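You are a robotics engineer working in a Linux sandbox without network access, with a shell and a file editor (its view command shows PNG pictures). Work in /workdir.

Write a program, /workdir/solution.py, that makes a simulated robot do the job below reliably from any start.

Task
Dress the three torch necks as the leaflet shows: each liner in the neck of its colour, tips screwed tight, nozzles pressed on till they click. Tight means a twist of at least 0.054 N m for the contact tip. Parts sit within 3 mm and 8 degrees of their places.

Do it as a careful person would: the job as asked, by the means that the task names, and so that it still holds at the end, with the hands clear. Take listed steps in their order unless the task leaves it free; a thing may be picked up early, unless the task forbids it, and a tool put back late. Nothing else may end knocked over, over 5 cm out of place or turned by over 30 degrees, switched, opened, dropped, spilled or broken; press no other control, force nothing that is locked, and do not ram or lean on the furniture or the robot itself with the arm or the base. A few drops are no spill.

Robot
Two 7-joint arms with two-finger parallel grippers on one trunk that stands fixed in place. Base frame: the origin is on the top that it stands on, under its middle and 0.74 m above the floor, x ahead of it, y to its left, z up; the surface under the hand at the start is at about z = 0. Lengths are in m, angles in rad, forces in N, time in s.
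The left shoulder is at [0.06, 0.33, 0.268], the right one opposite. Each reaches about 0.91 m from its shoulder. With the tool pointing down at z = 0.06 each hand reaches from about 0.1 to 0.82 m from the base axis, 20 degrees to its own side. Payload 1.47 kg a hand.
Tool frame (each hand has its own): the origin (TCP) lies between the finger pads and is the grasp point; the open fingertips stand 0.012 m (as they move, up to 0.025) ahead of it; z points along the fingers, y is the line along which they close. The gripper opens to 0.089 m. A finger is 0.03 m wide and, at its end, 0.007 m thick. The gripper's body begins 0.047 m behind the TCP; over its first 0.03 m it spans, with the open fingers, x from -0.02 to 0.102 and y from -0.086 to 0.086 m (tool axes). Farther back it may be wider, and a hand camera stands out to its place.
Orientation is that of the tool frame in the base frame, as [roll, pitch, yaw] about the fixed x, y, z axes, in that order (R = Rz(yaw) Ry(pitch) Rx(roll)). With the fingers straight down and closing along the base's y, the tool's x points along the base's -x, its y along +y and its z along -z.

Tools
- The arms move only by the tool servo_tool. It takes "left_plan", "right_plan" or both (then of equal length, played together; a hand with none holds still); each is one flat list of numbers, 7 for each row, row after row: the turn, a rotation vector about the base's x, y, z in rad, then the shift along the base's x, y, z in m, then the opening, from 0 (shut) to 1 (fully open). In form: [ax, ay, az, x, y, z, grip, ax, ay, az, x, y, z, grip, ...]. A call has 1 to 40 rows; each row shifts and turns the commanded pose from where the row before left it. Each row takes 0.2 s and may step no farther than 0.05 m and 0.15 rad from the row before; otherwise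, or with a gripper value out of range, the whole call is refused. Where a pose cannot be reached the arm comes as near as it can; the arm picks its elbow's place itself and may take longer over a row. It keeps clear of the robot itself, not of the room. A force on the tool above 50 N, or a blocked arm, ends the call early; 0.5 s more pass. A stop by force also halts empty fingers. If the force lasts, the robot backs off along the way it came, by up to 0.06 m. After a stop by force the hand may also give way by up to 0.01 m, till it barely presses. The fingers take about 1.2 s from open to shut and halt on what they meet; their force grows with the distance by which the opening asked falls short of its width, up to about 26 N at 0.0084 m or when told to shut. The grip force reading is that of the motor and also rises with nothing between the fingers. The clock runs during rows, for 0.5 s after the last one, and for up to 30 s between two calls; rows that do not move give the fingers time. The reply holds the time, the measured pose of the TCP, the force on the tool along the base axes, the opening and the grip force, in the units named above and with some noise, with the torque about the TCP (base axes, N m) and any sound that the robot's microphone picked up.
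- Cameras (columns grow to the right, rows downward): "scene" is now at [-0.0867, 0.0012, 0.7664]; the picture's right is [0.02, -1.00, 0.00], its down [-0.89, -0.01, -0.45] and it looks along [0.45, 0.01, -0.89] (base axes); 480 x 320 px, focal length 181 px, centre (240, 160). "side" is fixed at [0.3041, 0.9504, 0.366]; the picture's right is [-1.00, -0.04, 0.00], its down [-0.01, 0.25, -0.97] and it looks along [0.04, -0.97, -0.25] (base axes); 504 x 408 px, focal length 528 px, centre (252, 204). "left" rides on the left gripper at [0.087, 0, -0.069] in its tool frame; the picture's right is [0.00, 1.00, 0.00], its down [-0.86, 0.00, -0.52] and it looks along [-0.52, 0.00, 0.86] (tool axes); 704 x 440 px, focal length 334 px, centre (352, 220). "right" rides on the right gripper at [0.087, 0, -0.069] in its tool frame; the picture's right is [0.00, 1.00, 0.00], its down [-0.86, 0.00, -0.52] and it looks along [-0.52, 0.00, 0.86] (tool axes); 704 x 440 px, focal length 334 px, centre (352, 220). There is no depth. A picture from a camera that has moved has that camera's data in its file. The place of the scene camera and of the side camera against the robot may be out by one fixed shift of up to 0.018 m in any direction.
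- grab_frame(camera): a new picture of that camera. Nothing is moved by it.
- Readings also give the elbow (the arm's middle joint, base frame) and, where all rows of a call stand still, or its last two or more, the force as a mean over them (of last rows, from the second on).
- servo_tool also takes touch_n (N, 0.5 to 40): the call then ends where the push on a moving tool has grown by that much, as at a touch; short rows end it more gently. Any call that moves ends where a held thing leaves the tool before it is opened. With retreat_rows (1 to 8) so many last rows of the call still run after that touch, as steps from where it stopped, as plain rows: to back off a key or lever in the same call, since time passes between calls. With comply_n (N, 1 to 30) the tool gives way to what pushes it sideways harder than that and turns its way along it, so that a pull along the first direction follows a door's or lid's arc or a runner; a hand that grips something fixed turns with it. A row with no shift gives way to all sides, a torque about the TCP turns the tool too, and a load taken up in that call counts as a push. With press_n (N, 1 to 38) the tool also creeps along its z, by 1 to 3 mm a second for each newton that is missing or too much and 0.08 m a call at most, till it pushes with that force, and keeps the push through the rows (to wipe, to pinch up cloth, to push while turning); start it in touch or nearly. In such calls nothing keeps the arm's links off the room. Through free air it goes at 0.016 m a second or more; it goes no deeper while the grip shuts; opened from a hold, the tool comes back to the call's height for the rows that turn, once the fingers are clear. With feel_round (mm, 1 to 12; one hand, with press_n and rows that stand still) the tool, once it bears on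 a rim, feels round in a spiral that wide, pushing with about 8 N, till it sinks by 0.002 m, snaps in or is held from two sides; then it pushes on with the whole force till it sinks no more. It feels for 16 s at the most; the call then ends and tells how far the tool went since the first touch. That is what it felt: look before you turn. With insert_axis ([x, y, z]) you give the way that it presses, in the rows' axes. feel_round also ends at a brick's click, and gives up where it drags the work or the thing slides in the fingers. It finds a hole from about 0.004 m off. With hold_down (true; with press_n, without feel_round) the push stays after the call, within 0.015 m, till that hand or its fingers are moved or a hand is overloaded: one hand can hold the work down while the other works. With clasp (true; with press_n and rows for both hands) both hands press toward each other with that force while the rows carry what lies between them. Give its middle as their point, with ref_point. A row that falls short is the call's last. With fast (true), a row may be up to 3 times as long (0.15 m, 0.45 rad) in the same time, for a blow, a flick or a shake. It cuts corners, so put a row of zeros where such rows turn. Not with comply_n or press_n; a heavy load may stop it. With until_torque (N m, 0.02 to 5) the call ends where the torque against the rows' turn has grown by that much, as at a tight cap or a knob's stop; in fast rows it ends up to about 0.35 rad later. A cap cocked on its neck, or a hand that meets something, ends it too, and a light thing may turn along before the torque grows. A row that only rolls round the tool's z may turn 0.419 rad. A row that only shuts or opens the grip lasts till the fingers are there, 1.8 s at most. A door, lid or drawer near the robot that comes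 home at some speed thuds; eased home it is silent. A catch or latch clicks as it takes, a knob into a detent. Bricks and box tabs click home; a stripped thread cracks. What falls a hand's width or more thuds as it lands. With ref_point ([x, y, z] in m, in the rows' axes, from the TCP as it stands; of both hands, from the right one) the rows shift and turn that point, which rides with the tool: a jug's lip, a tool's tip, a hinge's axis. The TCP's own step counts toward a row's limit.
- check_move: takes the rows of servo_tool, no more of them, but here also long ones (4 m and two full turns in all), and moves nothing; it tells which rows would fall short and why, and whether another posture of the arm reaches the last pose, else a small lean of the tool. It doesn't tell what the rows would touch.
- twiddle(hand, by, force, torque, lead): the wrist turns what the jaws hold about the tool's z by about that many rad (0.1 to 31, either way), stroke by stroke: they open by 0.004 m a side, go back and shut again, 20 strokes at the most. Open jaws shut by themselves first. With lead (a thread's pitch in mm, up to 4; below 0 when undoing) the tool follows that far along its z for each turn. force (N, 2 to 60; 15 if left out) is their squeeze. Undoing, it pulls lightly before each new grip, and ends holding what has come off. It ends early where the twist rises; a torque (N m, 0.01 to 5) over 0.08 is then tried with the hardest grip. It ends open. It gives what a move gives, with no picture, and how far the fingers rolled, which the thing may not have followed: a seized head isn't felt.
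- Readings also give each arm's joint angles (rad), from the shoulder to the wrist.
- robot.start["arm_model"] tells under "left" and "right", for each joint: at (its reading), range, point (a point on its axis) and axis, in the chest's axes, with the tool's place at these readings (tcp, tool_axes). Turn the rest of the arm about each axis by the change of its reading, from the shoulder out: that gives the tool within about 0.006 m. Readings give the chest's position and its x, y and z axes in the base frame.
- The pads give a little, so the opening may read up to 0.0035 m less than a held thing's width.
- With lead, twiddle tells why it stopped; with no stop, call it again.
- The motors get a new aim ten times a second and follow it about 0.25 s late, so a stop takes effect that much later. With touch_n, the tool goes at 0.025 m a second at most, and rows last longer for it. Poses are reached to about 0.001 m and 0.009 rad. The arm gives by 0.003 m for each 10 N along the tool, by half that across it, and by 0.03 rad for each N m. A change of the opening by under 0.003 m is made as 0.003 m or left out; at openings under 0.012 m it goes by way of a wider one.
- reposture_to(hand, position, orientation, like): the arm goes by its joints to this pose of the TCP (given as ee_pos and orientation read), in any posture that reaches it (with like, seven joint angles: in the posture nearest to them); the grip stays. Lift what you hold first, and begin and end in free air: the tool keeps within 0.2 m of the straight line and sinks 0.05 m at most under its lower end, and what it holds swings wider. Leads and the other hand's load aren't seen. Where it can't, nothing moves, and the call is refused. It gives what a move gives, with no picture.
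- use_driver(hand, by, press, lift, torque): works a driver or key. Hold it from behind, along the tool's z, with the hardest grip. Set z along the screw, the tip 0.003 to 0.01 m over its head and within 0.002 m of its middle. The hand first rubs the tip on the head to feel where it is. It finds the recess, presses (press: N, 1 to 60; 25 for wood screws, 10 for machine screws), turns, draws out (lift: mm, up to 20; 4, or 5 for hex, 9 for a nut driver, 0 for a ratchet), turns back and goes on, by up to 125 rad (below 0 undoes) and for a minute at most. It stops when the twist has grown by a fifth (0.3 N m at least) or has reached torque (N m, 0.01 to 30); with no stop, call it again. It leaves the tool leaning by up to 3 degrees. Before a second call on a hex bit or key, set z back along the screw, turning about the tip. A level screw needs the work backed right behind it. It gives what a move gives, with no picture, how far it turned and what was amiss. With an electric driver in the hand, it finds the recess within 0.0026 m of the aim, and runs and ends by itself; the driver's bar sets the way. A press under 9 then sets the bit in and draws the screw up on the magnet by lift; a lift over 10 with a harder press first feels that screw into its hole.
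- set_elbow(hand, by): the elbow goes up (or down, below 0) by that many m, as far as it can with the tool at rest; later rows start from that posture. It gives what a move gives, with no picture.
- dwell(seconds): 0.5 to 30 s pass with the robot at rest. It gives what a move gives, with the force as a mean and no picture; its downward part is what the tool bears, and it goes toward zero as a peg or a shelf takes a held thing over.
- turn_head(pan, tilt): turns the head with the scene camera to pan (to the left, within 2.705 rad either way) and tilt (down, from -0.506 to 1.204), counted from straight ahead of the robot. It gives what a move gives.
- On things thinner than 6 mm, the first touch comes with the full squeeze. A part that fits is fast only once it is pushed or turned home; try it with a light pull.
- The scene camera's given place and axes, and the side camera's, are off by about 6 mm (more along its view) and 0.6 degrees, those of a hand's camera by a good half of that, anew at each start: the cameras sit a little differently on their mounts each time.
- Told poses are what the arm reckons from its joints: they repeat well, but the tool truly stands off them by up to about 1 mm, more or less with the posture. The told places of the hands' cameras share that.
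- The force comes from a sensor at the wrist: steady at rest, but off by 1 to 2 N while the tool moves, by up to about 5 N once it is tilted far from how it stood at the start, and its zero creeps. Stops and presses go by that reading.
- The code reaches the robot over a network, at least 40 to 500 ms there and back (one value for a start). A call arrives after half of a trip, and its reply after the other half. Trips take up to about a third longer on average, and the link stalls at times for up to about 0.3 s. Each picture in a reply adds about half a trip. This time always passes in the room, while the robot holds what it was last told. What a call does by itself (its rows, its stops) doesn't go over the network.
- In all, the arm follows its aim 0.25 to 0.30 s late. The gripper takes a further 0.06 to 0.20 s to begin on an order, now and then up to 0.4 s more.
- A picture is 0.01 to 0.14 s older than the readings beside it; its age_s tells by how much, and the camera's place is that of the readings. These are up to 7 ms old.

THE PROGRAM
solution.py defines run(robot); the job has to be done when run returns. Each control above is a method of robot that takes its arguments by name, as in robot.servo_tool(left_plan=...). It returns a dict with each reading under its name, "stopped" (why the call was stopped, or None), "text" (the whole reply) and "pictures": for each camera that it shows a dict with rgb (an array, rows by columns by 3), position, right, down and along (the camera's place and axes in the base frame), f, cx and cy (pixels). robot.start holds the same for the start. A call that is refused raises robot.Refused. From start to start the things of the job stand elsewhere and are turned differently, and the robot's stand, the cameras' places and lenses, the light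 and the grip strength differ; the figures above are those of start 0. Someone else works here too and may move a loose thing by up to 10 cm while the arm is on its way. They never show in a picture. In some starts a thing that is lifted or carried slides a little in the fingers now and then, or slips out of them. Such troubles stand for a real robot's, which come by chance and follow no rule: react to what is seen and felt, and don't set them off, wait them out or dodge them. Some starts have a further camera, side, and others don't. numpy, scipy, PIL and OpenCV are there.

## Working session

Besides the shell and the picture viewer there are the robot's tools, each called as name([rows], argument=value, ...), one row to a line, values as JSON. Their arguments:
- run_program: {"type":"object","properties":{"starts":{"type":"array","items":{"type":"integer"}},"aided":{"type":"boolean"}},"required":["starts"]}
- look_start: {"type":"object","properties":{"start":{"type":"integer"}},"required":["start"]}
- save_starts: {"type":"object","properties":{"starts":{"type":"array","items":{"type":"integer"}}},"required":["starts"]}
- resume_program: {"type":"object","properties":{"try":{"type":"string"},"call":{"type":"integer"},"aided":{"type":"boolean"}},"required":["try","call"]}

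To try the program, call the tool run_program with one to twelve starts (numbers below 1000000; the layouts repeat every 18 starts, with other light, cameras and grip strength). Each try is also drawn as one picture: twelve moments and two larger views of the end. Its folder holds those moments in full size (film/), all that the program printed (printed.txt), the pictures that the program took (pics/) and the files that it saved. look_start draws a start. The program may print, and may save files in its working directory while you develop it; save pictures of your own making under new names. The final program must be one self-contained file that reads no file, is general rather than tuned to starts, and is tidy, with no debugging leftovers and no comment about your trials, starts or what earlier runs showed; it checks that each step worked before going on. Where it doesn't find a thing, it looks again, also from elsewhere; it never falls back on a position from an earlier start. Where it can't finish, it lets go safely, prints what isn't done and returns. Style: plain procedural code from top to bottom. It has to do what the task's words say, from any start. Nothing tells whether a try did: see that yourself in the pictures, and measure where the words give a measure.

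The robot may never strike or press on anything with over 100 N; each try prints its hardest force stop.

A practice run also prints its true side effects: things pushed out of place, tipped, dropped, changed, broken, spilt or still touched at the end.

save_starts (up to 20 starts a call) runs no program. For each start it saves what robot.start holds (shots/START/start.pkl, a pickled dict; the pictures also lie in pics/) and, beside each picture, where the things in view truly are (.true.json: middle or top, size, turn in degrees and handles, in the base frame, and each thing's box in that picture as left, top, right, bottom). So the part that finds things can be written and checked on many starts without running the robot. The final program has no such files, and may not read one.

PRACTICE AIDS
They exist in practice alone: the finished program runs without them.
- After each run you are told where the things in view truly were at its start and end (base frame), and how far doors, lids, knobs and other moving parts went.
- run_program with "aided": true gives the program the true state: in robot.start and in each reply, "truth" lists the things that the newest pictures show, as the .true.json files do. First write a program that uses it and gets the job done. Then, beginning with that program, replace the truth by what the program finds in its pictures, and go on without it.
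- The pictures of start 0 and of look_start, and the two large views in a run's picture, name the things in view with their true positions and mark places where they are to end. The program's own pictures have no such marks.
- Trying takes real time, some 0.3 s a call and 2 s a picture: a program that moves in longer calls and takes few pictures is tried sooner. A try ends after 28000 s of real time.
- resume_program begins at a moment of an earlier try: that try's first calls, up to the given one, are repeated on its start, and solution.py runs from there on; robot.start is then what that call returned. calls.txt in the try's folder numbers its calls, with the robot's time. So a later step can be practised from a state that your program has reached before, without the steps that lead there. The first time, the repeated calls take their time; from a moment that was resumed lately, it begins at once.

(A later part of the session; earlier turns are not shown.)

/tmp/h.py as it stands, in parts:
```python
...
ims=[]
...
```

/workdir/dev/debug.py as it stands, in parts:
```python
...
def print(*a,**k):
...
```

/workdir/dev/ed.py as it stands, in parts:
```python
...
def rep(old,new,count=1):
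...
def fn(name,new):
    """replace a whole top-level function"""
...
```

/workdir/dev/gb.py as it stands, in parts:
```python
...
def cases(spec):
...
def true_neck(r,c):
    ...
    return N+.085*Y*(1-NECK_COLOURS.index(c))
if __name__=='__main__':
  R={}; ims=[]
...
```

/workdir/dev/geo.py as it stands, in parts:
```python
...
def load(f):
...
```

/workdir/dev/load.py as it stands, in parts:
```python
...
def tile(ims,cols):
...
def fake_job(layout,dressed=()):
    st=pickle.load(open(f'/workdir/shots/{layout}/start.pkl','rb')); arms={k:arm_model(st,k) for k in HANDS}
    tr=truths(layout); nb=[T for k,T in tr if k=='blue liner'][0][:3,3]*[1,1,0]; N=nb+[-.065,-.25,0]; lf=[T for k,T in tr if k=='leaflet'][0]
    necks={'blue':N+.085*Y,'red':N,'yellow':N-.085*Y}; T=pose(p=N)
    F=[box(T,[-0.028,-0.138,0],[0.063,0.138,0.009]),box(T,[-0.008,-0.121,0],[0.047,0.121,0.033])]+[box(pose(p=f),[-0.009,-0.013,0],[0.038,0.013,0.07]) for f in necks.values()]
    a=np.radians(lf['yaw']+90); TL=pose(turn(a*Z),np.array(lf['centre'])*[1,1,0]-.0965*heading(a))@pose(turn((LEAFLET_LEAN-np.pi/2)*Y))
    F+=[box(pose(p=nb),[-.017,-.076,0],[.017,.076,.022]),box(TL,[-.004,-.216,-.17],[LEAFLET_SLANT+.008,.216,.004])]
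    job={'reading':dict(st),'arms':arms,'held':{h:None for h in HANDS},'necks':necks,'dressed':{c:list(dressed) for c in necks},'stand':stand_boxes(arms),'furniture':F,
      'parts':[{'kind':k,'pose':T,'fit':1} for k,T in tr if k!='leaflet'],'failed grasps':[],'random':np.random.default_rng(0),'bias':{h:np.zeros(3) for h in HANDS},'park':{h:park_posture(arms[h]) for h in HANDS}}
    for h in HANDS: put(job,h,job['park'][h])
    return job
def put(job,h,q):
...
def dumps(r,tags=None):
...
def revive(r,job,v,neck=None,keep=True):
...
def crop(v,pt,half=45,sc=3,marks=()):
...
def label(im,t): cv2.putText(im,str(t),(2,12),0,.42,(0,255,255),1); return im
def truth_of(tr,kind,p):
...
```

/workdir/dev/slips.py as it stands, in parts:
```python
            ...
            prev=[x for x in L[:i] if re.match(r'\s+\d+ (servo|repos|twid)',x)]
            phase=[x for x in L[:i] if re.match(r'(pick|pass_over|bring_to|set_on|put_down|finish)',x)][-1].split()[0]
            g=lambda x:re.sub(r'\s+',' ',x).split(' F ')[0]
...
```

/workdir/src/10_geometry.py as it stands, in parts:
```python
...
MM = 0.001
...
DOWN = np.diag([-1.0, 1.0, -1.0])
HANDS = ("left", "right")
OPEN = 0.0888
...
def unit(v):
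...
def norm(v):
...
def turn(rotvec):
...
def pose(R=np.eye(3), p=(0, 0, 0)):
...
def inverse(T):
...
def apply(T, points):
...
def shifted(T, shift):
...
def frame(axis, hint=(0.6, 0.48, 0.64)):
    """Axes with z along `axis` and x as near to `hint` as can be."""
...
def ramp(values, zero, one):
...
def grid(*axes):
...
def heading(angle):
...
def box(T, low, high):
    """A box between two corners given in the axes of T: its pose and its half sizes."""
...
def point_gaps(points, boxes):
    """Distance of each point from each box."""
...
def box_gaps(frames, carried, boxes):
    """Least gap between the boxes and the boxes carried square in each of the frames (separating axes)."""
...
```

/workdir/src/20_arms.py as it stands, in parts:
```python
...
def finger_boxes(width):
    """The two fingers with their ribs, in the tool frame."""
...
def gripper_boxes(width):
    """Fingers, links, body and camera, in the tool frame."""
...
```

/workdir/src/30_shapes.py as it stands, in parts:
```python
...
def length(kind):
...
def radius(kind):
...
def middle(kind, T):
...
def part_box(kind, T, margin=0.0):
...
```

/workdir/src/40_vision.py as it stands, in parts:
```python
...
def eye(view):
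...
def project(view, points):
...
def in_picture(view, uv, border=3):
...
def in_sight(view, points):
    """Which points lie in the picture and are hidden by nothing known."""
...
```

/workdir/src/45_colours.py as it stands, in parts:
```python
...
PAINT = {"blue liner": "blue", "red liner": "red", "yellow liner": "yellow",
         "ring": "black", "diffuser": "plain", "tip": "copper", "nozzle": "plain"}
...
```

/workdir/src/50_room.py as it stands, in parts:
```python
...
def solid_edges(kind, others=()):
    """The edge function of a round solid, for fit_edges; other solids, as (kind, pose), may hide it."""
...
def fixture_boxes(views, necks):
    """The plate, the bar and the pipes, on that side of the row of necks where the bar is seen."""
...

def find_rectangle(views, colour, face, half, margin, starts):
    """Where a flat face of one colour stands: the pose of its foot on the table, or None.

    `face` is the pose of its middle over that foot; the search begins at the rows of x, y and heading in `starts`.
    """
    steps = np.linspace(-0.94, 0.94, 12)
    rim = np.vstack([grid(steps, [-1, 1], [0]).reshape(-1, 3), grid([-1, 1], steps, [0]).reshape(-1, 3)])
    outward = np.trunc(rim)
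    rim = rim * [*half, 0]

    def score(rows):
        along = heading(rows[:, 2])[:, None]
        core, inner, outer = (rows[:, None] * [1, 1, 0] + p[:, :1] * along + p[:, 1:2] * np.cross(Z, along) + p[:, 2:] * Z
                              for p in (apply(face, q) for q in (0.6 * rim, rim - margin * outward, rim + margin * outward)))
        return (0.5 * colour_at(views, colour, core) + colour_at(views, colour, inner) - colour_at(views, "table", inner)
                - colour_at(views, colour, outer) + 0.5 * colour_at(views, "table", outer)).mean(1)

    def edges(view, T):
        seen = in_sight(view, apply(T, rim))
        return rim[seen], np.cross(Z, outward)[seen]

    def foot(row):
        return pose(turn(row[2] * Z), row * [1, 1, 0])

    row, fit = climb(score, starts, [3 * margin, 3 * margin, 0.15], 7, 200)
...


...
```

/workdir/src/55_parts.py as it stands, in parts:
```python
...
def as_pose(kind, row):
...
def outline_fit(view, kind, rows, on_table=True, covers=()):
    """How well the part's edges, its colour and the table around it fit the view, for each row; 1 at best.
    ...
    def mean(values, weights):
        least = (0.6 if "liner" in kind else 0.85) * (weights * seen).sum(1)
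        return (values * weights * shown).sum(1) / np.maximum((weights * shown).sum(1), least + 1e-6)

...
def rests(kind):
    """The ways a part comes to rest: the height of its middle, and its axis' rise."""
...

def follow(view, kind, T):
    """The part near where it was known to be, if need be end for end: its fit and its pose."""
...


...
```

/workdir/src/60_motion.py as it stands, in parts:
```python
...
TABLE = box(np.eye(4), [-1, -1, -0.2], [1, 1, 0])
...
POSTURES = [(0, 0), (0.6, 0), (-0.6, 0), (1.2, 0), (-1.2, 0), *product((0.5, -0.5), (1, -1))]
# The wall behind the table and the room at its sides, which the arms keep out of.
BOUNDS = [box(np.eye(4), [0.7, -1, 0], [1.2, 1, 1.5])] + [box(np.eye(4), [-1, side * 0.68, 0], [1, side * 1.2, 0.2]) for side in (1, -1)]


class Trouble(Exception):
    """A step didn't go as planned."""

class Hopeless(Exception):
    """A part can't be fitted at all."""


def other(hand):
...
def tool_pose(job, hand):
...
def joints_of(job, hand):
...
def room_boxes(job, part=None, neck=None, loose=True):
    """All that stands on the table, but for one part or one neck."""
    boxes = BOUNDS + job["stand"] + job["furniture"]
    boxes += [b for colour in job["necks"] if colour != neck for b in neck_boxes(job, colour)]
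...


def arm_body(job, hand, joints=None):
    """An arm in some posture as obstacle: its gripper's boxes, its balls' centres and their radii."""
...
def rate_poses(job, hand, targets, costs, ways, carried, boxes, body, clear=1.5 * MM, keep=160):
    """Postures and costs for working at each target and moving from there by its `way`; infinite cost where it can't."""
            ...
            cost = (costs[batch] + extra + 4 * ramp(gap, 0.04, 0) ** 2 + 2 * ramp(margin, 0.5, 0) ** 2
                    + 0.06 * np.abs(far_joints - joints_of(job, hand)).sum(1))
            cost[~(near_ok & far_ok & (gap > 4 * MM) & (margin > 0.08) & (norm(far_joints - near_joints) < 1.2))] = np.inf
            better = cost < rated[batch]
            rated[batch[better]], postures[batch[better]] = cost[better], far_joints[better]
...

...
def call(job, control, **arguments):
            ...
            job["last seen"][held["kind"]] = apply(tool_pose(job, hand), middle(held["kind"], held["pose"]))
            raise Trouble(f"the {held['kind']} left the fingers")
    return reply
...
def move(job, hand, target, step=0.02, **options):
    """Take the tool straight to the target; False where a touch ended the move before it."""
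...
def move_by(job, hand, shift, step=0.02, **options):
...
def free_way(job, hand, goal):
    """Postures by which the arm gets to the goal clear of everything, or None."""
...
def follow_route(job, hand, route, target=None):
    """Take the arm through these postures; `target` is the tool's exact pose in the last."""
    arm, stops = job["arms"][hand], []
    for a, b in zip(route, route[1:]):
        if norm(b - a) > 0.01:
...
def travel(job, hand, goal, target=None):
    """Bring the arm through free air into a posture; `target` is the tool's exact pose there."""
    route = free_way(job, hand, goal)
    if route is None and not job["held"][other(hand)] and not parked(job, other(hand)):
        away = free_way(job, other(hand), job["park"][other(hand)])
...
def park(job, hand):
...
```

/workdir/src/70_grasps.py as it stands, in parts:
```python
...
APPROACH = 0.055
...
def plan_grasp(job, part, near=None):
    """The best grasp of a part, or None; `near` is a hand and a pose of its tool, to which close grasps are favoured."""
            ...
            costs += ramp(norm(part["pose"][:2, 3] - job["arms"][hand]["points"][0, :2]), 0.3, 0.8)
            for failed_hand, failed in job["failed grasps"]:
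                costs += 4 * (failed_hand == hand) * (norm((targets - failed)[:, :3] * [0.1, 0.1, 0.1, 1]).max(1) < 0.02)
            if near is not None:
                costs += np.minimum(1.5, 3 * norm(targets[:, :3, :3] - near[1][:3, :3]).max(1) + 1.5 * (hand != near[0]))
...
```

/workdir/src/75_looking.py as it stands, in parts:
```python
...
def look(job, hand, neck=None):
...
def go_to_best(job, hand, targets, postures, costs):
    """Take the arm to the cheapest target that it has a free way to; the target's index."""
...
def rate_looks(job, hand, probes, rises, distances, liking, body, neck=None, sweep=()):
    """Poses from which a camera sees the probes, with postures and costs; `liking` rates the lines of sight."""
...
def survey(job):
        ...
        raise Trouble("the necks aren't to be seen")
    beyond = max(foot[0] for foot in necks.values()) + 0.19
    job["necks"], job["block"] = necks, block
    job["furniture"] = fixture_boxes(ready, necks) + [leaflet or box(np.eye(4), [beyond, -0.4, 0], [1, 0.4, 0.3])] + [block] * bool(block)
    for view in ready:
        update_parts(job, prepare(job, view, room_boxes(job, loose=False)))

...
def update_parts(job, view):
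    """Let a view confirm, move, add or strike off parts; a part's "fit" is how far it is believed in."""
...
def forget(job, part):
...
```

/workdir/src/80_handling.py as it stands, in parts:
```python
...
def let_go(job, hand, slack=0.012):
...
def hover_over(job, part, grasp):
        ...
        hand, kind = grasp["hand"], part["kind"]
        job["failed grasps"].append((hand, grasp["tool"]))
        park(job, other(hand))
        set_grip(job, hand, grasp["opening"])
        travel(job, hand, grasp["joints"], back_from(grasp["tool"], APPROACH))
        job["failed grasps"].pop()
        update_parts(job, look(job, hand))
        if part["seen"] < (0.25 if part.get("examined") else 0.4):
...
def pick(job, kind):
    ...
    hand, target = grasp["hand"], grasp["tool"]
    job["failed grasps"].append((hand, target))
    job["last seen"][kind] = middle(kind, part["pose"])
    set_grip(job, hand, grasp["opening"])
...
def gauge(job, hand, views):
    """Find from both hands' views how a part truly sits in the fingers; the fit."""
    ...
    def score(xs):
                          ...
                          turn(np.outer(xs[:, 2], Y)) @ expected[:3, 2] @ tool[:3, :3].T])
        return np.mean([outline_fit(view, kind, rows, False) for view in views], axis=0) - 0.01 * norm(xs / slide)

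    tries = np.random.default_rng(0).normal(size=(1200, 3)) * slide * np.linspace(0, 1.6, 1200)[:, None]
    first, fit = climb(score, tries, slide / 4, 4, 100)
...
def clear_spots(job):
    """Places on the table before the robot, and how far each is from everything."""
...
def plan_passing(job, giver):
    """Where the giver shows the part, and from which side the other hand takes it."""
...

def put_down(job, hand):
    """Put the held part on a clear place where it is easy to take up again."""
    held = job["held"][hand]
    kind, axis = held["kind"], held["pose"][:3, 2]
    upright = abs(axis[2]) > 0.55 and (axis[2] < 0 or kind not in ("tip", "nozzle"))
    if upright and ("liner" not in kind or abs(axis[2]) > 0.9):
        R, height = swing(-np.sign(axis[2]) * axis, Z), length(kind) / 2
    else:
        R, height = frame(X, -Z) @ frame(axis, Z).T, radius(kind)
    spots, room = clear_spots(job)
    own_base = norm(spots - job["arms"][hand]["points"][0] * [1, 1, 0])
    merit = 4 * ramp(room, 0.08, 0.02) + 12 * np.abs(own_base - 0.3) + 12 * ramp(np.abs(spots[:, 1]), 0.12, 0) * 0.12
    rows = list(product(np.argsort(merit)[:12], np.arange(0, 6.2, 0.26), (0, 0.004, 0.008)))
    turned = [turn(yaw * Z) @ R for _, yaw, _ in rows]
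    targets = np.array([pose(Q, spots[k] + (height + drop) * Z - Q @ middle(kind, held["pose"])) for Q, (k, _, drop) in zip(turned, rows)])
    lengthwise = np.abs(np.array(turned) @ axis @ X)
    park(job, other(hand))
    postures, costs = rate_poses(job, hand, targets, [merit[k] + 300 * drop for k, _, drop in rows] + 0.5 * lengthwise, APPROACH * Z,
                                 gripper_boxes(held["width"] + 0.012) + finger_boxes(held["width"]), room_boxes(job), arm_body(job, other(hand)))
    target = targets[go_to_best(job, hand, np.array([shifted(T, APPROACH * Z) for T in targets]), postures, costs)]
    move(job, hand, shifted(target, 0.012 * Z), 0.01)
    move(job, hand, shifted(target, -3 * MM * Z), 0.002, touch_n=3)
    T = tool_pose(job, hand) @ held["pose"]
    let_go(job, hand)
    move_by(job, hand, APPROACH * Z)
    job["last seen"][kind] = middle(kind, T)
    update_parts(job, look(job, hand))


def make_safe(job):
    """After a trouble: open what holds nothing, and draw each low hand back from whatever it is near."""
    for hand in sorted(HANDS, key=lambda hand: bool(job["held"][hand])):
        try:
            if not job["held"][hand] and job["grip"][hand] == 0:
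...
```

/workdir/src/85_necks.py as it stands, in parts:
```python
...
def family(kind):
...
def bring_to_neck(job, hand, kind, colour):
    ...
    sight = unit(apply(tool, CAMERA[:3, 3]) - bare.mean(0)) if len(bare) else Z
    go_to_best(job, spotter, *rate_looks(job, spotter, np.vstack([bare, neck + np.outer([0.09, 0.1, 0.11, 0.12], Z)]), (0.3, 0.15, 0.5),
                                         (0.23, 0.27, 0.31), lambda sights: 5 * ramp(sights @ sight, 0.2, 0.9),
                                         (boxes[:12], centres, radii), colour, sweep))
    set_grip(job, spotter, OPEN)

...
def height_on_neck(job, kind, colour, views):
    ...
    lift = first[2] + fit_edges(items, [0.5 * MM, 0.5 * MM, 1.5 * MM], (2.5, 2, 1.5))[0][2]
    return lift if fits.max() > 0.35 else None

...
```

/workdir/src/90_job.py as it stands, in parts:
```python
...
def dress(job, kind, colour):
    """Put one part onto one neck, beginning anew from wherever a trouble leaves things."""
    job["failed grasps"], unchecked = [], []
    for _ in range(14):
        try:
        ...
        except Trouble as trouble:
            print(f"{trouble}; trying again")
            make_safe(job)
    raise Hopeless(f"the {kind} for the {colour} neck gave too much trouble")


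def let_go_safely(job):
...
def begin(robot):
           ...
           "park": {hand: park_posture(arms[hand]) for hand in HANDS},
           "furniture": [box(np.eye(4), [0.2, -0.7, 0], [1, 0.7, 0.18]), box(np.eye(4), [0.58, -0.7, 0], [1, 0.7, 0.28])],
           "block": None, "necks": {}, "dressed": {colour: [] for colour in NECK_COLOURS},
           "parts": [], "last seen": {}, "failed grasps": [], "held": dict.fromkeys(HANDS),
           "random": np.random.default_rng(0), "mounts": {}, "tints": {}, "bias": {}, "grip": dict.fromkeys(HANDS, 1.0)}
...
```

```bash
cd /workdir; export OMP_NUM_THREADS=1; cat > dev/gb2.py <<'E'
exec(open('/workdir/dev/gb.py').read().split("if __name__")[0])
R={}
for r,n,job,hand,views,tr,c in cases(sys.argv[1:]):
    H=job['held'][hand]; k=H['kind']
    f=gauge(job,hand,views); T=shifted(tool_pose(job,hand),job['bias'][hand])@H['pose']; t=truth_of(tr,k,middle(k,T))
    if t is None or c is None: continue
    d=(np.array(t['centre'])-middle(k,T)-(true_neck(r,c)-job['necks'][c]))*1000; tilt=np.degrees(np.arccos(min(1,abs(T[2,2]))))
    tool=tool_pose(job,hand); s=unit(eye(views[1-HANDS.index(hand)])-middle(k,T))@tool[:3,:3]
    R.setdefault(family(k),[]).append([abs(s[1]),abs(d@tool[:3,0]),abs(d@tool[:3,1]),abs(d[2]),abs(tilt-t['tilt']),f])
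for k,v in R.items():
    v=np.array(v)
    for lo,hi in((0,.3),(.3,.6),(.6,.85),(.85,1)):
        w=v[(v[:,0]>=lo)&(v[:,0]<hi)]
        if len(w): print(k,lo,hi,len(w),'med',np.median(w[:,1:],0).round(2),'max',w[:,1:5].max(0).round(1),'minfit %.2f'%w[:,5].min())
E
python3 dev/gb2.py 014_start1 014_start2 014_start4 014_start6 014_start7 014_start8 016_start2 016_start6 016_start7 016_start8 016_start9
```

```text
liner 0.3 0.6 5 med [1.19 0.12 3.59 1.66 0.58] max [1.5 0.5 6.8 6.1] minfit 0.54
liner 0.6 0.85 61 med [0.34 0.24 0.99 0.92 0.58] max [1.2 0.8 6.5 3.2] minfit 0.46
liner 0.85 1 5 med [0.21 0.29 1.15 1.31 0.55] max [1.3 0.5 1.7 2.4] minfit 0.48
ring 0 0.3 5 med [0.54 0.33 0.79 0.19 0.44] max [2.  0.5 0.8 0.7] minfit 0.40
ring 0.3 0.6 62 med [0.49 0.24 0.6  0.63 0.4 ] max [2.3 0.9 2.  2.5] minfit 0.32
diffuser 0 0.3 6 med [0.74 0.2  1.57 1.06 0.35] max [4.5 0.6 2.9 3.1] minfit 0.26
diffuser 0.3 0.6 44 med [0.49 0.34 0.65 0.57 0.33] max [2.2 0.8 1.7 3. ] minfit 0.25
diffuser 0.6 0.85 6 med [0.48 0.33 0.49 1.43 0.37] max [1.4 1.  0.8 2.6] minfit 0.32
tip 0 0.3 51 med [0.53 0.33 0.4  0.63 0.31] max [3.6 1.2 2.6 2. ] minfit 0.20
tip 0.3 0.6 4 med [0.72 0.38 0.28 0.2  0.31] max [2.  0.6 0.5 0.7] minfit 0.27
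tip 0.6 0.85 2 med [0.35 0.05 0.22 0.39 0.3 ] max [0.5 0.1 0.3 0.7] minfit 0.29
nozzle 0.3 0.6 36 med [0.62 0.4  0.28 0.85 0.38] max [1.5 1.3 0.7 4.9] minfit 0.31
nozzle 0.6 0.85 4 med [0.73 0.21 0.18 1.12 0.38] max [1.  0.6 0.5 1.8] minfit 0.35
```

```bash
cd /workdir; export OMP_NUM_THREADS=1; cat dev/ed.py; cat > dev/e.py <<'E'
exec(open('/workdir/dev/ed.py').read())
rep("size=(1200, 3)) * slide * np.linspace(0, 1.6, 1200)[:, None]","size=(2400, 3)) * slide * np.linspace(0, 3, 2400)[:, None]")
E
python3 dev/e.py; python3 dev/gb2.py 014_start1 014_start2 014_start4 014_start6 014_start7 014_start8 016_start2 016_start6 016_start7 016_start8 016_start9 & python3 dev/gb.py 016_start1; wait
```

```text
import glob,sys
def rep(old,new,count=1):
    hits=[f for f in sorted(glob.glob('/workdir/src/*.py'))+['/workdir/dev/debug.py'] if old in open(f).read()]
    if len(hits)!=1 or (count==1 and open(hits[0]).read().count(old)!=1): print('!! FAILED',len(hits),repr(old[:70])); return
    s=open(hits[0]).read(); open(hits[0],'w').write(s.replace(old,new))
def fn(name,new):
    """replace a whole top-level function"""
    for f in sorted(glob.glob('/workdir/src/*.py')):
        s=open(f).read(); k=s.find('\ndef '+name+'(')
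        if k>=0:
            e=s.find('\n\n\n',k+1); e=len(s)-1 if e<0 else e
            open(f,'w').write(s[:k+1]+new.strip('\n')+s[e:] if new.strip() else s[:k-2]+s[e:]); return
    print('!! NO FUNCTION',name)
016_start1 114 yellow liner fit 0.58 [ 0.9 -0.4 -0.7] tilt 5.9 0
016_start1 118 yellow liner fit 0.65 [ 5.  -2.9  5.7] tilt 18.9 6
016_start1 126 yellow liner fit 0.44 [ 7.6 -0.3  8.3] tilt 2.9 23
016_start1 130 yellow liner fit 0.42 [ 1.7 -0.6  2.3] tilt 23.5 25
016_start1 134 yellow liner fit 0.33 [ 8.  -0.1  9.3] tilt 2.4 32
016_start1 205 yellow liner fit 0.69 [ 5.  -5.1  0.4] tilt 21.0 0
016_start1 209 yellow liner fit 0.65 [ 4.7 -4.2  4.2] tilt 6.6 19
016_start1 213 yellow liner fit 0.66 [ 5.4 -4.3  3.3] tilt 5.7 16
liner 13 mean [ 3.   -1.37  2.31 -2.21  0.56  0.13] sd [ 2.95  1.91  3.46 12.82  0.11  0.01]
liner 0.3 0.6 5 med [1.17 0.12 3.56 2.51 0.58] max [1.5 0.5 6.8 6.1] minfit 0.54
liner 0.6 0.85 61 med [0.34 0.24 0.97 1.08 0.58] max [1.2 0.8 6.4 3.1] minfit 0.46
liner 0.85 1 5 med [0.41 0.29 1.13 1.3  0.55] max [1.3 0.5 1.7 2.4] minfit 0.48
ring 0 0.3 5 med [0.55 0.32 0.78 0.21 0.44] max [2.  0.5 1.  0.8] minfit 0.40
ring 0.3 0.6 62 med [0.5  0.24 0.57 0.66 0.4 ] max [2.3 0.9 1.9 2.7] minfit 0.32
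diffuser 0 0.3 6 med [0.53 0.21 1.4  2.06 0.35] max [4.5 0.5 2.9 3.8] minfit 0.26
diffuser 0.3 0.6 44 med [0.55 0.33 0.71 0.49 0.33] max [2.2 0.8 1.7 2.8] minfit 0.25
diffuser 0.6 0.85 6 med [0.51 0.37 0.48 1.4  0.37] max [1.4 1.  0.8 1.5] minfit 0.32
tip 0 0.3 51 med [0.59 0.34 0.4  0.66 0.31] max [3.6 1.2 2.6 1.8] minfit 0.20
tip 0.3 0.6 4 med [0.71 0.38 0.13 0.21 0.31] max [1.6 0.6 0.5 0.6] minfit 0.27
tip 0.6 0.85 2 med [0.34 0.05 0.21 0.45 0.3 ] max [0.5 0.1 0.3 0.7] minfit 0.29
nozzle 0.3 0.6 36 med [0.64 0.39 0.28 0.67 0.38] max [1.5 1.3 0.7 4.8] minfit 0.31
nozzle 0.6 0.85 4 med [0.77 0.26 0.18 1.48 0.37] max [1.7 0.6 0.6 1.8] minfit 0.35
```

```bash
cd /workdir; export OMP_NUM_THREADS=1; cat > dev/e.py <<'E'
exec(open('/workdir/dev/ed.py').read())
rep("""least = (0.6 if "liner" in kind else 0.85) * (weights * seen).sum(1)""","""least = (0.25 if not on_table else 0.6 if "liner" in kind else 0.85) * (weights * seen).sum(1)""")
E
python3 dev/e.py; python3 dev/gb2.py 014_start1 014_start2 014_start4 014_start6 014_start7 014_start8 016_start2 016_start6 016_start7 016_start8 016_start9 & python3 dev/gb.py 016_start1; wait; cat dev/hb.py
```

```text
016_start1 82 red liner fit 0.87 [-0.5  0.2 -1. ] tilt 2.5 0
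016_start1 90 red liner fit 0.83 [ 0.3  0.5 -1.8] tilt 4.6 2
016_start1 114 yellow liner fit 0.81 [ 0.8 -0.4 -0.6] tilt 5.9 0
016_start1 118 yellow liner fit 0.82 [ 1.2 -0.6 -1.9] tilt 0.5 6
016_start1 126 yellow liner fit 0.58 [ 3.  -0.2  5.9] tilt 9.5 23
016_start1 134 yellow liner fit 0.42 [0.7 0.  1.5] tilt 26.9 32
016_start1 205 yellow liner fit 0.80 [-0.4 -0.2 -1.5] tilt 2.7 0
016_start1 209 yellow liner fit 0.74 [ 4.3 -3.8 -3. ] tilt 4.6 19
016_start1 213 yellow liner fit 0.75 [ 4.6 -3.5 -2.8] tilt 1.5 16
liner 13 mean [ 1.16 -0.69 -0.72 -3.18  0.73  0.15] sd [1.66 1.29 2.2  6.73 0.13 0.01]
liner 0.3 0.6 5 med [0.97 0.13 1.19 2.53 0.84] max [1.3 0.5 2.  6.1] minfit 0.81
liner 0.6 0.85 61 med [0.52 0.25 1.38 1.8  0.83] max [1.1 0.8 2.7 3.3] minfit 0.65
liner 0.85 1 5 med [0.24 0.26 1.25 2.15 0.82] max [1.4 0.6 2.2 3.5] minfit 0.70
ring 0 0.3 5 med [0.7  0.33 0.78 0.28 0.59] max [2.  0.5 1.2 1.5] minfit 0.53
ring 0.3 0.6 62 med [0.51 0.23 0.58 0.75 0.57] max [2.8 0.9 2.1 3.7] minfit 0.44
diffuser 0 0.3 6 med [0.73 0.19 0.76 1.48 0.52] max [4.1 0.5 2.8 4.5] minfit 0.43
diffuser 0.3 0.6 44 med [0.46 0.32 0.71 0.62 0.56] max [1.2 0.9 1.5 6.5] minfit 0.42
diffuser 0.6 0.85 6 med [0.45 0.34 0.49 1.48 0.56] max [1.4 1.  0.8 2.5] minfit 0.51
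tip 0 0.3 52 med [0.6  0.34 0.38 0.61 0.53] max [2.6 1.2 1.4 4.6] minfit 0.44
tip 0.3 0.6 3 med [0.61 0.35 0.4  0.15 0.56] max [0.9 0.6 0.5 0.8] minfit 0.55
tip 0.6 0.85 2 med [0.38 0.04 0.27 0.57 0.68] max [0.5 0.1 0.3 0.6] minfit 0.68
nozzle 0.3 0.6 36 med [0.54 0.39 0.29 0.88 0.39] max [1.5 1.3 0.8 5.2] minfit 0.31
nozzle 0.6 0.85 4 med [0.73 0.21 0.18 1.11 0.39] max [1.  0.6 0.5 1.8] minfit 0.36
exec(open('/workdir/dev/load.py').read())
NEXT={'liner':'ring','ring':'diffuser','diffuser':'tip','tip':'nozzle'}
def scores(job,kind,colour,views):
    covers, seat = neck_solids(job, colour), pose(p=job["necks"][colour] + SEATS[kind] * Z)
    shifts = grid([0, -0.7, 0.7], [0, -0.7, 0.7], np.arange(-1, 30, 0.5)).reshape(-1, 3) * MM
    rows = as_row(kind, seat) + np.pad(shifts, ((0, 0), (0, 3)))
    o=[]
    for cues in(False,False):
        f=np.mean([outline_fit(v,kind,rows,cues,covers) for v in views],0); o+=[f.max(),shifts[f.argmax(),2]*1000]
    return o
R={}
for r in sys.argv[1:]:
  for tag,n,(job,kind,colour,views),tr in dumps(r,['height']):
    t=truth_of(tr,kind,job['necks'][colour]+.11*Z)
    if t is None or norm(np.array(t['centre'][:2])-job['necks'][colour][:2])>.003: continue
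    views=[revive(r,job,v,neck=colour) for v in views]
    lift=t['foot_top_z'][0]*1000-SEATS[kind]*1000
    R.setdefault((family(kind),'present'),[]).append(np.array(scores(job,kind,colour,views))-[0,lift,0,lift])
    if family(kind) in NEXT and lift<1:
        job['dressed'][colour].append(kind); k=NEXT[family(kind)]
        R.setdefault((k,'absent'),[]).append(scores(job,k,colour,views))
for k in sorted(R):
    v=np.array(R[k]); print(k,len(v),'min',v.min(0).round(2),'max',v.max(0).round(2))
```

```bash
cd /workdir; export OMP_NUM_THREADS=1; cat > dev/e.py <<'E'
exec(open('/workdir/dev/ed.py').read())
rep("- 0.01 * norm(xs / slide)","- 0.05 * np.sqrt(norm(xs / slide))")
E
python3 dev/e.py; A="014_start1 014_start2 014_start4 014_start6 014_start7 014_start8 016_start2 016_start6 016_start7 016_start8 016_start9"; python3 dev/gb2.py $A & (python3 dev/gb.py 016_start1; python3 dev/hb.py $A); wait
```

```text
016_start1 114 yellow liner fit 0.77 [ 0.6 -0.2 -0.8] tilt 5.3 0
016_start1 118 yellow liner fit 0.80 [ 0.7 -0.2 -0.6] tilt 0.3 6
016_start1 126 yellow liner fit 0.53 [ 3.  -0.2  6. ] tilt 9.5 23
016_start1 134 yellow liner fit 0.36 [0.7 0.  1.5] tilt 26.9 32
016_start1 209 yellow liner fit 0.70 [ 5.6 -4.8 -1.4] tilt 0.4 19
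016_start1 213 yellow liner fit 0.69 [ 4.6 -3.6 -1.4] tilt 0.7 16
liner 13 mean [ 1.18 -0.73 -0.35 -3.68  0.69  0.15] sd [1.9  1.53 1.98 7.34 0.14 0.  ]
liner 0.3 0.6 5 med [0.54 0.14 1.37 2.43 0.79] max [1.3 0.5 2.  3.1] minfit 0.75
liner 0.6 0.85 61 med [0.44 0.25 1.34 1.62 0.8 ] max [1.1 0.8 2.7 3.3] minfit 0.62
liner 0.85 1 5 med [0.21 0.27 1.16 2.01 0.8 ] max [1.3 0.6 2.1 3.3] minfit 0.67
ring 0 0.3 5 med [0.75 0.33 0.7  0.22 0.56] max [1.9 0.5 0.9 0.3] minfit 0.49
ring 0.3 0.6 62 med [0.49 0.25 0.6  0.33 0.55] max [2.3 0.9 1.8 3.3] minfit 0.41
diffuser 0 0.3 6 med [0.63 0.17 0.91 0.88 0.49] max [4.1 0.4 2.8 4.3] minfit 0.38
diffuser 0.3 0.6 44 med [0.5  0.33 0.74 0.31 0.53] max [1.3 0.8 1.5 2.8] minfit 0.39
diffuser 0.6 0.85 6 med [0.6  0.32 0.55 0.84 0.54] max [1.4 1.  0.8 1.9] minfit 0.49
tip 0 0.3 51 med [0.57 0.34 0.39 0.66 0.51] max [2.5 1.2 1.4 1.8] minfit 0.42
tip 0.3 0.6 4 med [0.83 0.37 0.29 0.4  0.51] max [1.3 0.6 0.4 0.8] minfit 0.51
tip 0.6 0.85 2 med [0.4  0.04 0.25 0.63 0.65] max [0.5 0.1 0.3 0.8] minfit 0.64
nozzle 0.3 0.6 36 med [0.6  0.4  0.31 0.67 0.37] max [1.5 1.2 0.9 4.5] minfit 0.27
nozzle 0.6 0.85 4 med [0.96 0.26 0.25 1.74 0.37] max [1.6 0.6 0.5 1.8] minfit 0.34
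('diffuser', 'absent') 29 min [0.13 0.   0.13 0.  ] max [0.26 0.   0.26 0.  ]
('diffuser', 'present') 27 min [ 0.48 -1.    0.48 -1.  ] max [0.77 0.5  0.77 0.5 ]
('liner', 'present') 33 min [ 0.69 -1.    0.69 -1.  ] max [0.82 0.5  0.82 0.5 ]
('nozzle', 'absent') 27 min [ 0.02 -1.    0.02 -1.  ] max [0.2 4.  0.2 4. ]
('nozzle', 'present') 39 min [ 0.45 -2.    0.45 -2.  ] max [0.61 1.5  0.61 1.5 ]
('ring', 'absent') 33 min [ 0.19 -1.    0.19 -1.  ] max [0.3 1.5 0.3 1.5]
('ring', 'present') 29 min [0.61 0.   0.61 0.  ] max [0.77 1.   0.77 1.  ]
('tip', 'absent') 27 min [-0.01  0.   -0.01  0.  ] max [ 0.16 29.5   0.16 29.5 ]
('tip', 'present') 54 min [ 0.46 -3.    0.46 -3.  ] max [0.7 0.  0.7 0. ]
```

```bash
cd /workdir; export OMP_NUM_THREADS=1; cat > dev/e.py <<'E'
exec(open('/workdir/dev/ed.py').read())
rep("fits.max() > 0.35 else None","fits.max() > 0.37 else None")
# bounds
rep('''# The wall behind the table and the room at its sides, which the arms keep out of.
BOUNDS = [box(np.eye(4), [0.7, -1, 0], [1.2, 1, 1.5])] + [box(np.eye(4), [-1, side * 0.68, 0], [1, side * 1.2, 0.2]) for side in (1, -1)]
''','')
rep('boxes = BOUNDS + job["stand"] + job["furniture"]','boxes = job["stand"] + job["furniture"]')
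rep('''def find_rectangle(''','''def bound_boxes(centre):
    """The wall behind the table that has this centre, and the room at its sides: the arms keep out of them."""
    T = pose(p=centre)
    return [box(T, [0.375, -1.2, 0], [1, 1.2, 1.5])] + [box(T, [-1, side * 0.67, 0], [1, side * 1.4, 0.2]) for side in (1, -1)]


def find_rectangle(''')
rep('''    beyond = max(foot[0] for foot in necks.values()) + 0.19
    job["necks"], job["block"] = necks, block
    job["furniture"] = fixture_boxes(ready, necks) + [leaflet or box(np.eye(4), [beyond, -0.4, 0], [1, 0.4, 0.3])] + [block] * bool(block)
''','''    centre = np.mean(list(necks.values()), axis=0)
    leaflet = leaflet or box(pose(p=centre), [0.13, -0.4, 0], [0.5, 0.4, 0.3])
    job["necks"], job["block"] = necks, block
    job["furniture"] = fixture_boxes(ready, necks) + bound_boxes(centre) + [leaflet] + [block] * bool(block)
''')
rep('''"furniture": [box(np.eye(4), [0.2, -0.7, 0], [1, 0.7, 0.18]), box(np.eye(4), [0.58, -0.7, 0], [1, 0.7, 0.28])],''',
    '''"furniture": [box(np.eye(4), [x, -1, 0], [1, 1, z]) for x, z in ((0.2, 0.18), (0.48, 0.28), (0.62, 1.5))],''')
# spotter
rep('''    go_to_best(job, spotter, *rate_looks(job, spotter, np.vstack([bare, neck + np.outer([0.09, 0.1, 0.11, 0.12], Z)]), (0.3, 0.15, 0.5),
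                                         (0.23, 0.27, 0.31), lambda sights: 5 * ramp(sights @ sight, 0.2, 0.9),
                                         (boxes[:12], centres, radii), colour, sweep))
''','''
    def liking(sights):
        return 5 * ramp(sights @ sight, 0.2, 0.9) + 5 * ("liner" in kind) * ramp(np.abs(sights @ tool[:3, 1]), 0.7, 0.2)

    probes = np.vstack([bare, neck + np.outer([0.09, 0.1, 0.11, 0.12], Z)])
    go_to_best(job, spotter, *rate_looks(job, spotter, probes, (0.3, 0.15, 0.5), (0.23, 0.27, 0.31), liking,
                                         (boxes[:12], centres, radii), colour, sweep))
''')
# failure memory
rep('''                    + 0.06 * np.abs(far_joints - joints_of(job, hand)).sum(1))
''','''                    + 0.06 * np.abs(far_joints - joints_of(job, hand)).sum(1)
                    + sum(3 * ramp(norm(far_joints - failed), 0.7, 0.2) for failed in job["failed"][hand]))
''')
rep('''    arm, stops = job["arms"][hand], []
''','''    arm, stops, job["goal"][hand] = job["arms"][hand], [], route[-1]
''')
rep('''    route = free_way(job, hand, goal)
    if route is None and not''','''    route, job["goal"][hand] = free_way(job, hand, goal), goal
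    if route is None and not''')
rep('''            for failed_hand, failed in job["failed grasps"]:
                costs += 4 * (failed_hand == hand) * (norm((targets - failed)[:, :3] * [0.1, 0.1, 0.1, 1]).max(1) < 0.02)
''','')
rep('''        job["failed grasps"].append((hand, grasp["tool"]))
''','')
rep('''        job["failed grasps"].pop()
        update_parts''','''        update_parts''')
rep('''    job["failed grasps"].append((hand, target))
''','')
rep('''    job["failed grasps"].pop()
''','')
rep('''    job["failed grasps"], unchecked = [], []
    for _ in range(14):''','''    job["failed"], unchecked = {hand: [] for hand in HANDS}, []
    for _ in range(20):''')
rep('''            print(f"{trouble}; trying again")
''','''            print(f"{trouble}; trying again")
            if not isinstance(trouble, Slip):
                for hand, goal in job["goal"].items():
                    job["failed"][hand].append(goal)
''')
rep('''class Hopeless(Exception):''','''class Slip(Trouble):
    """A part left the fingers."""


class Hopeless(Exception):''')
rep('''raise Trouble(f"the {held['kind']} left the fingers")''','''raise Slip(f"the {held['kind']} left the fingers")''')
rep('''"failed grasps": [], ''','''"goal": {}, "failed": {hand: [] for hand in HANDS}, ''')
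fn('put_down','''
def put_down(job, hand):
    """Put the held part on a clear place where it is easy to take up again; rings and diffusers on an end."""
    held = job["held"][hand]
    kind, carried = held["kind"], gripper_boxes(held["width"] + 0.012) + finger_boxes(held["width"])
    spots, room = clear_spots(job)
    merit = 4 * ramp(room, 0.08, 0.02) + 12 * np.abs(norm(spots - job["arms"][hand]["points"][0] * [1, 1, 0]) - 0.3)
    targets, costs = [], []
    for lean in np.radians(np.arange(-54, 55, 6)):
        R = turn(lean * Y) @ DOWN
        rise = min(1.0, abs(R[2] @ held["pose"][:3, 2]))
        height = rise * length(kind) / 2 + np.sqrt(1 - rise ** 2) * radius(kind)
        T = pose(R, height * Z - R @ middle(kind, held["pose"]))
        drop = max(0.0, 1 * MM - box_gaps(T[None], carried, [TABLE])[0])
        if kind in ("ring", "diffuser"):
            cost = 150 * (height + drop - length(kind) / 2) + 5 * (rise < 0.72)
        else:
            cost = 150 * (height + drop - radius(kind))
        for k, yaw in product(np.argsort(merit)[:10], np.arange(0, 6.2, 0.39)):
            targets.append(pose(turn(yaw * Z), spots[k] + drop * Z) @ T)
            costs.append(merit[k] + cost + abs(lean) + 0.5 * abs(targets[-1][0, :3] @ held["pose"][:3, 2]))
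    park(job, other(hand))
    postures, costs = rate_poses(job, hand, np.array(targets), costs, APPROACH * Z, carried, room_boxes(job),
                                 arm_body(job, other(hand)))
    target = targets[go_to_best(job, hand, np.array([shifted(T, APPROACH * Z) for T in targets]), postures, costs)]
    move(job, hand, shifted(target, 0.012 * Z), 0.01)
    move(job, hand, shifted(target, -3 * MM * Z), 0.002, touch_n=3)
    T = tool_pose(job, hand) @ held["pose"]
    let_go(job, hand)
    move_by(job, hand, APPROACH * Z)
    job["last seen"][kind] = middle(kind, T)
    update_parts(job, look(job, hand))
''')
E
python3 dev/e.py; sed -i "s/'failed grasps':\[\]/'goal':{},'failed':{h:[] for h in HANDS}/; s/F+=\[box(pose(p=nb)/F+=bound_boxes(N)+[box(pose(p=nb)/" dev/load.py; grep -n "failed grasps\|BOUNDS" src/*.py dev/*.py; cat dev/rb.py; cat dev/pb.py | head -30
```

```text
dev/e.py:5:BOUNDS = [box(np.eye(4), [0.7, -1, 0], [1.2, 1, 1.5])] + [box(np.eye(4), [-1, side * 0.68, 0], [1, side * 1.2, 0.2]) for side in (1, -1)]
dev/e.py:7:rep('boxes = BOUNDS + job["stand"] + job["furniture"]','boxes = job["stand"] + job["furniture"]')
dev/e.py:48:rep('''            for failed_hand, failed in job["failed grasps"]:
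dev/e.py:51:rep('''        job["failed grasps"].append((hand, grasp["tool"]))
dev/e.py:53:rep('''        job["failed grasps"].pop()
dev/e.py:55:rep('''    job["failed grasps"].append((hand, target))
dev/e.py:57:rep('''    job["failed grasps"].pop()
dev/e.py:59:rep('''    job["failed grasps"], unchecked = [], []
dev/e.py:74:rep('''"failed grasps": [], ''','''"goal": {}, "failed": {hand: [] for hand in HANDS}, ''')
exec(open('/workdir/dev/load.py').read())
order=['blue liner','red liner','yellow liner','ring','diffuser','tip','nozzle']
_g=grown_route; _f=free_way; notes=[]
def grown_route(*a):
    t=time.time(); r=_g(*a); notes.append('rrt %.1fs %s'%(time.time()-t,r and len(r))); return r
def follow_route(job,hand,route,target=None): put(job,hand,route[-1])
def set_grip(job,hand,w): job['reading'][hand+'_grip_width']=min(w,OPEN)
for L in map(int,sys.argv[1:]):
    parts=fake_job(L)['parts']
    for p in parts:
        c=middle(p['kind'],p['pose']); kind=p['kind']
        if min(norm(c[:2]-[.06,s*.33]) for s in(1,-1))>.26 and norm(c[:2])>.17 and c[0]<.42: continue
        job=fake_job(L,[k for k in order[:1]+order[3:] if order.index(k)<order.index(kind)]); notes.clear()
        job['parts']=[q for q in parts if order.index(q['kind'])>=order.index(p['kind'])]
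        g=plan_grasp(job,p); stage='plan'
        try:
            if not g: raise Trouble('no grasp')
            h=g['hand']; set_grip(job,h,g['opening']); stage='hover'; travel(job,h,g['joints']); set_grip(job,h,g['width'])
            job['held'][h]={'kind':kind,'pose':inverse(g['tool'])@g['pose'],'width':g['width'],'use':g['use']}; forget(job,p); stage='carry'
            if g['use']=='pass': show,route,side,far=plan_passing(job,h); follow_route(job,h,route); set_grip(job,other(h),.035); stage='take'; travel(job,other(h),far)
            elif g['use']=='fit': bring_to_neck(job,h,kind,NECK_COLOURS[L%3])
            else: travel(job,h,job['park'][h])
            stage='ok'
        except Trouble as t: notes.append(str(t))
        if notes: print(L,kind,(c[:2]*1000).round(),g and (g['use'],g['hand'],round(float(g['cost']),1)),stage,notes,flush=True)
exec(open('/workdir/dev/load.py').read())
def park_posture(arm,b=float(sys.argv[1]),r=float(sys.argv[2])):
    base=arm["points"][0]*[1,1,0]; outward=heading(b*np.sign(base[1]))
    T=pose(frame(-Z,outward),base+r*outward+0.34*Z)[None]
    return solve_joints(arm,T,elbow_up_seeds(arm,T,0))[0][0]
order=['blue liner','red liner','yellow liner','ring','diffuser','tip','nozzle']; out=[]
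for L in range(18):
    job=fake_job(L); parts=job['parts']
    for p in parts:
        c=middle(p['kind'],p['pose'])
        if min(norm(c[:2]-[.06,s*.33]) for s in(1,-1))>.24: continue
        job['parts']=[q for q in parts if order.index(q['kind'])>=order.index(p['kind'])]
        g=plan_grasp(job,p); out.append(g['cost'] if g else 20)
        if not g or g['cost']>5: print(L,p['kind'],(c[:2]*1000).round(),g and (g['use'],g['hand'],round(g['cost'],1),round(np.degrees(np.arccos(-g['tool'][2,2]))),g['joints'].round(1)))
print(sys.argv[1:],len(out),np.mean(out),job['park']['left'].round(2))
```

```bash
cd /workdir; export OMP_NUM_THREADS=1; cat > dev/mc.py <<'E'
exec(open('/workdir/dev/load.py').read())
order=['blue liner','red liner','yellow liner','ring','diffuser','tip','nozzle']
class Done(Exception): pass
def follow_route(job,hand,route,target=None): put(job,hand,route[-1])
def set_grip(job,hand,w): job['reading'][hand+'_grip_width']=min(w,OPEN)
def move(job,hand,target,*a,**k): job['put']=target; raise Done
rng=np.random.default_rng(int(sys.argv[1])); R={}
for it in range(int(sys.argv[2])):
    L=rng.integers(18); kind=order[rng.choice(7,p=[.07,.07,.06,.2,.2,.2,.2])]
    job=fake_job(L,[k for k in order[:1]+order[3:] if order.index(k)<order.index(kind)]); N=job['necks']['red']
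    job['parts']=[q for q in job['parts'] if order.index(q['kind'])>order.index(kind)]
    T0=pose(p=N); true=[box(T0,[-.023,-.135,0],[.059,.135,.006]),box(T0,[-.006,-.119,0],[.045,.119,.032]),box(T0,[.049,.175,0],[.081,.325,.022])]
    solid=true+job['stand']+job['furniture'][2:8]+job['furniture'][-1:]+[part_box(q['kind'],q['pose']) for q in job['parts']]
    while True:
        zone=rng.choice(['block','fixture','any'],p=[.6,.3,.1] if 'liner' in kind else [.05,.35,.6])
        p={'block':N+[.065,.25,0]+rng.normal(size=3)*[.035,.06,0],'fixture':N+[.02,0,0]+rng.normal(size=3)*[.06,.1,0],'any':N+rng.uniform(-1,1,3)*[.25,.45,0]}[zone]
        up=kind in('ring','diffuser') and rng.random()<.6
        a=Z if up else heading(rng.uniform(0,6.3)); floor=max([0]+[b[0][2,3]+b[1][2] for b in true if point_gaps(p+.001*Z,[b])[0]<0])
        T=as_pose(kind,np.r_[p+(floor+(length(kind)/2 if up else radius(kind)))*Z,a])
        pts=apply(T,np.array([[radius(kind)*np.cos(t),radius(kind)*np.sin(t),h] for t in np.arange(0,6.2,.5) for h in np.linspace(0,length(kind),6)]))
        if point_gaps(pts,solid).min()>-.0003 and min(norm(p[:2]-[.06,s*.33]) for s in(1,-1))>.085: break
    part={'kind':kind,'pose':T,'fit':1}; job['parts'].append(part); t=time.time()
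    g=plan_grasp(job,part); res=g and g['use']
    try:
        if g:
            h=g['hand']; set_grip(job,h,g['opening']); res='hover'; travel(job,h,g['joints']); set_grip(job,h,g['width'])
            U=inverse(g['tool'])@g['pose']; ax=unit(U[:3,2]*([1,0,1] if abs(U[1,2])<.7 else [0,1,0])); U=pose(frame(ax),middle(kind,U)*[1,0,1]-ax*length(kind)/2)
            job['held'][h]={'kind':kind,'pose':U,'width':g['width'],'use':g['use']}; forget(job,part); res='carry '+g['use']
            if g['use']=='pass': plan_passing(job,h)
            if g['use']=='shift': put_down(job,h)
            res=g['use']
    except Done:
        rise=abs((job['put']@U)[2,2]); res='shift' if kind not in('ring','diffuser') or rise>.72 else 'shift-lying'
    except Trouble as e: res='FAIL '+res
    R[(family(kind),res)]=R.get((family(kind),res),0)+1
    if res is None or 'FAIL' in res: print(L,kind,res,'rel',((p-N)[:2]*1000).round(),'abs',(p[:2]*1000).round(),'floor',round(floor,3),'axis',a.round(1),'gap',round(point_gaps(pts,[b for b in solid if b[0][2,3]+b[1][2]>floor+.001]).min()*1000),flush=True)
print(sorted(R.items(),key=str))
E
(timeout 550 python3 dev/mc.py 1 110 > v/mc1.txt &  timeout 550 python3 dev/mc.py 2 110 > v/mc2.txt; wait); cat v/mc1.txt v/mc2.txt
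```

```text
7 blue liner None rel [ 52. 237.] abs [342. 237.] floor 0.022 axis [ 0.4 -0.9  0. ] gap 11
6 diffuser None rel [ 6. 51.] abs [296. -49.] floor 0.032 axis [0. 0. 1.] gap 11
12 yellow liner None rel [-228.  289.] abs [112. 239.] floor 0 axis [ 0.3 -0.9  0. ] gap 10
5 blue liner None rel [ 46. 304.] abs [386. 254.] floor 0 axis [-0. -1.  0.] gap 1
10 tip None rel [ 43. 127.] abs [383. 177.] floor 0.006 axis [ 0.8 -0.5  0. ] gap 0
7 tip None rel [  -7. -131.] abs [ 283. -131.] floor 0.006 axis [-0.5  0.9  0. ] gap 1
7 ring None rel [-145.  352.] abs [145. 352.] floor 0 axis [0. 0. 1.] gap 6
[(('diffuser', 'fit'), 17), (('diffuser', 'shift'), 10), (('diffuser', 'shift-lying'), 1), (('diffuser', None), 1), (('liner', 'pass'), 10), (('liner', 'shift'), 2), (('liner', None), 3), (('nozzle', 'pass'), 16), (('nozzle', 'shift'), 6), (('ring', 'fit'), 7), (('ring', 'shift'), 11), (('ring', 'shift-lying'), 2), (('ring', None), 1), (('tip', 'pass'), 16), (('tip', 'shift'), 5), (('tip', None), 2)]
9 ring None rel [28. 41.] abs [368.  -9.] floor 0.032 axis [0. 0. 1.] gap 17
5 tip None rel [-47.  17.] abs [293. -33.] floor 0 axis [-0.5  0.9  0. ] gap 9
0 ring None rel [161. 108.] abs [501. 158.] floor 0 axis [ 0.9 -0.4  0. ] gap 0
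9 diffuser None rel [-20.  14.] abs [320. -36.] floor 0.006 axis [0.4 0.9 0. ] gap 1
11 red liner None rel [ 23. -26.] abs [ 313. -126.] floor 0.032 axis [0.8 0.6 0. ] gap 1
5 tip None rel [-14.  40.] abs [326. -10.] floor 0.006 axis [-0.1  1.   0. ] gap 0
16 ring None rel [-20.  60.] abs [320. 110.] floor 0.006 axis [0. 0. 1.] gap 2
[(('diffuser', 'fit'), 12), (('diffuser', 'shift'), 4), (('diffuser', 'shift-lying'), 1), (('diffuser', None), 1), (('liner', 'pass'), 11), (('liner', 'shift'), 6), (('liner', None), 1), (('nozzle', 'pass'), 17), (('nozzle', 'shift'), 6), (('ring', 'fit'), 12), (('ring', 'shift'), 9), (('ring', 'shift-lying'), 2), (('ring', None), 3), (('tip', 'pass'), 21), (('tip', 'shift'), 2), (('tip', None), 2)]
```

```bash
cd /workdir; export OMP_NUM_THREADS=1; cat > dev/e.py <<'E'
exec(open('/workdir/dev/ed.py').read())
rep('''def follow(view, kind, T):''','''def sift(view, kind, ledges):
    """The best resting poses on the level tops of these boxes, where colour alone doesn't give a part away."""
    rows = []
    for (T, half), (height, rise) in product(ledges, rests(kind)[-2 + ("liner" in kind):]):
        step = 2.5 * MM if rise else 4 * MM
        places = apply(T, grid(*(np.arange(-size, size, step) for size in half[:2]), [half[2] + height]).reshape(-1, 3))
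        places = places[in_sight(view, places + height * Z) & (norm(places - eye(view)) < 0.42)]
        axes = [Z] if rise else heading(np.arange(0, np.pi * (1 + (kind in ("tip", "nozzle"))), 0.2))
        rows += [np.concatenate(pair) for pair in product(places, axes)]
    rows = np.reshape(rows, (-1, 6))
    fits = np.concatenate([[]] + [outline_fit(view, kind, rows[k:k + 2000]) for k in range(0, len(rows), 2000)])
    found = []
    while len(found) < 4 and fits.max(initial=0) > 0.15:
        row = rows[fits.argmax()]
        found.append(follow(view, kind, as_pose(kind, row)))
        fits[norm(rows[:, :3] - row[:3]) < 0.012] = 0
    return found


def follow(view, kind, T):''')
E
python3 dev/e.py; cat > dev/sb.py <<'E'
exec(open('/workdir/dev/load.py').read())
R={}; ims=[]
for r in sys.argv[1:]:
  D=dumps(r,['update'])
  for tag,n,(job,v),tr in D[8::2]:
    N=job['necks']['red']; T0=pose(p=N)
    L=[box(T0,[-.023,-.135,0],[.059,.135,.006]),box(T0,[-.006,-.119,0],[.045,.119,.032]),job['block']]
    v=revive(r,job,v)
    if norm(eye(v)-N)>.45 or not in_picture(v,project(v,N)): continue
    for k in PAINT:
        if 'liner' in k and k!=['blue liner','red liner','yellow liner'][n%3]: continue
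        t=time.time(); f=sift(v,k,L); t=time.time()-t
        f=[e for e in f if not any(norm(np.array(x['centre'])-middle(k,e[2]))<.02 for x in tr)]
        if f:
            b=max(f,key=lambda e:e[0]); R.setdefault(k,[]).append((b[0],t))
            if b[0]>.35:
                p,_=solid_edges(k)(v,b[2]); c=middle(k,b[2]); half=int(.04*v['f']/norm(eye(v)-c)); ims.append((b[0],label(cv2.resize(crop(v,c,half,3,[(apply(b[2],p),(0,255,0))]),(190,190)),f'{k} {b[0]:.2f}')))
for k,v in R.items(): v=np.array(v); print(k,len(v),np.percentile(v[:,0],[50,90,100]).round(2),'t',v[:,1].mean().round(1))
ims.sort(key=lambda e:-e[0])
if ims: cv2.imwrite('v/a.png',tile([i for _,i in ims[::max(1,len(ims)//24)][:24]],8))
E
timeout 570 python3 dev/sb.py 016_start1 016_start8 016_start9
```

```text
blue liner 7 [0.62 0.66 0.67] t 0.2
ring 13 [0.25 0.33 0.35] t 0.2
diffuser 14 [0.39 0.45 0.46] t 0.2
tip 16 [0.23 0.31 0.43] t 0.3
nozzle 13 [0.49 0.56 0.57] t 1.2
yellow liner 9 [0.29 0.34 0.37] t 0.1
red liner 1 [0.29 0.29 0.29] t 0.1
```

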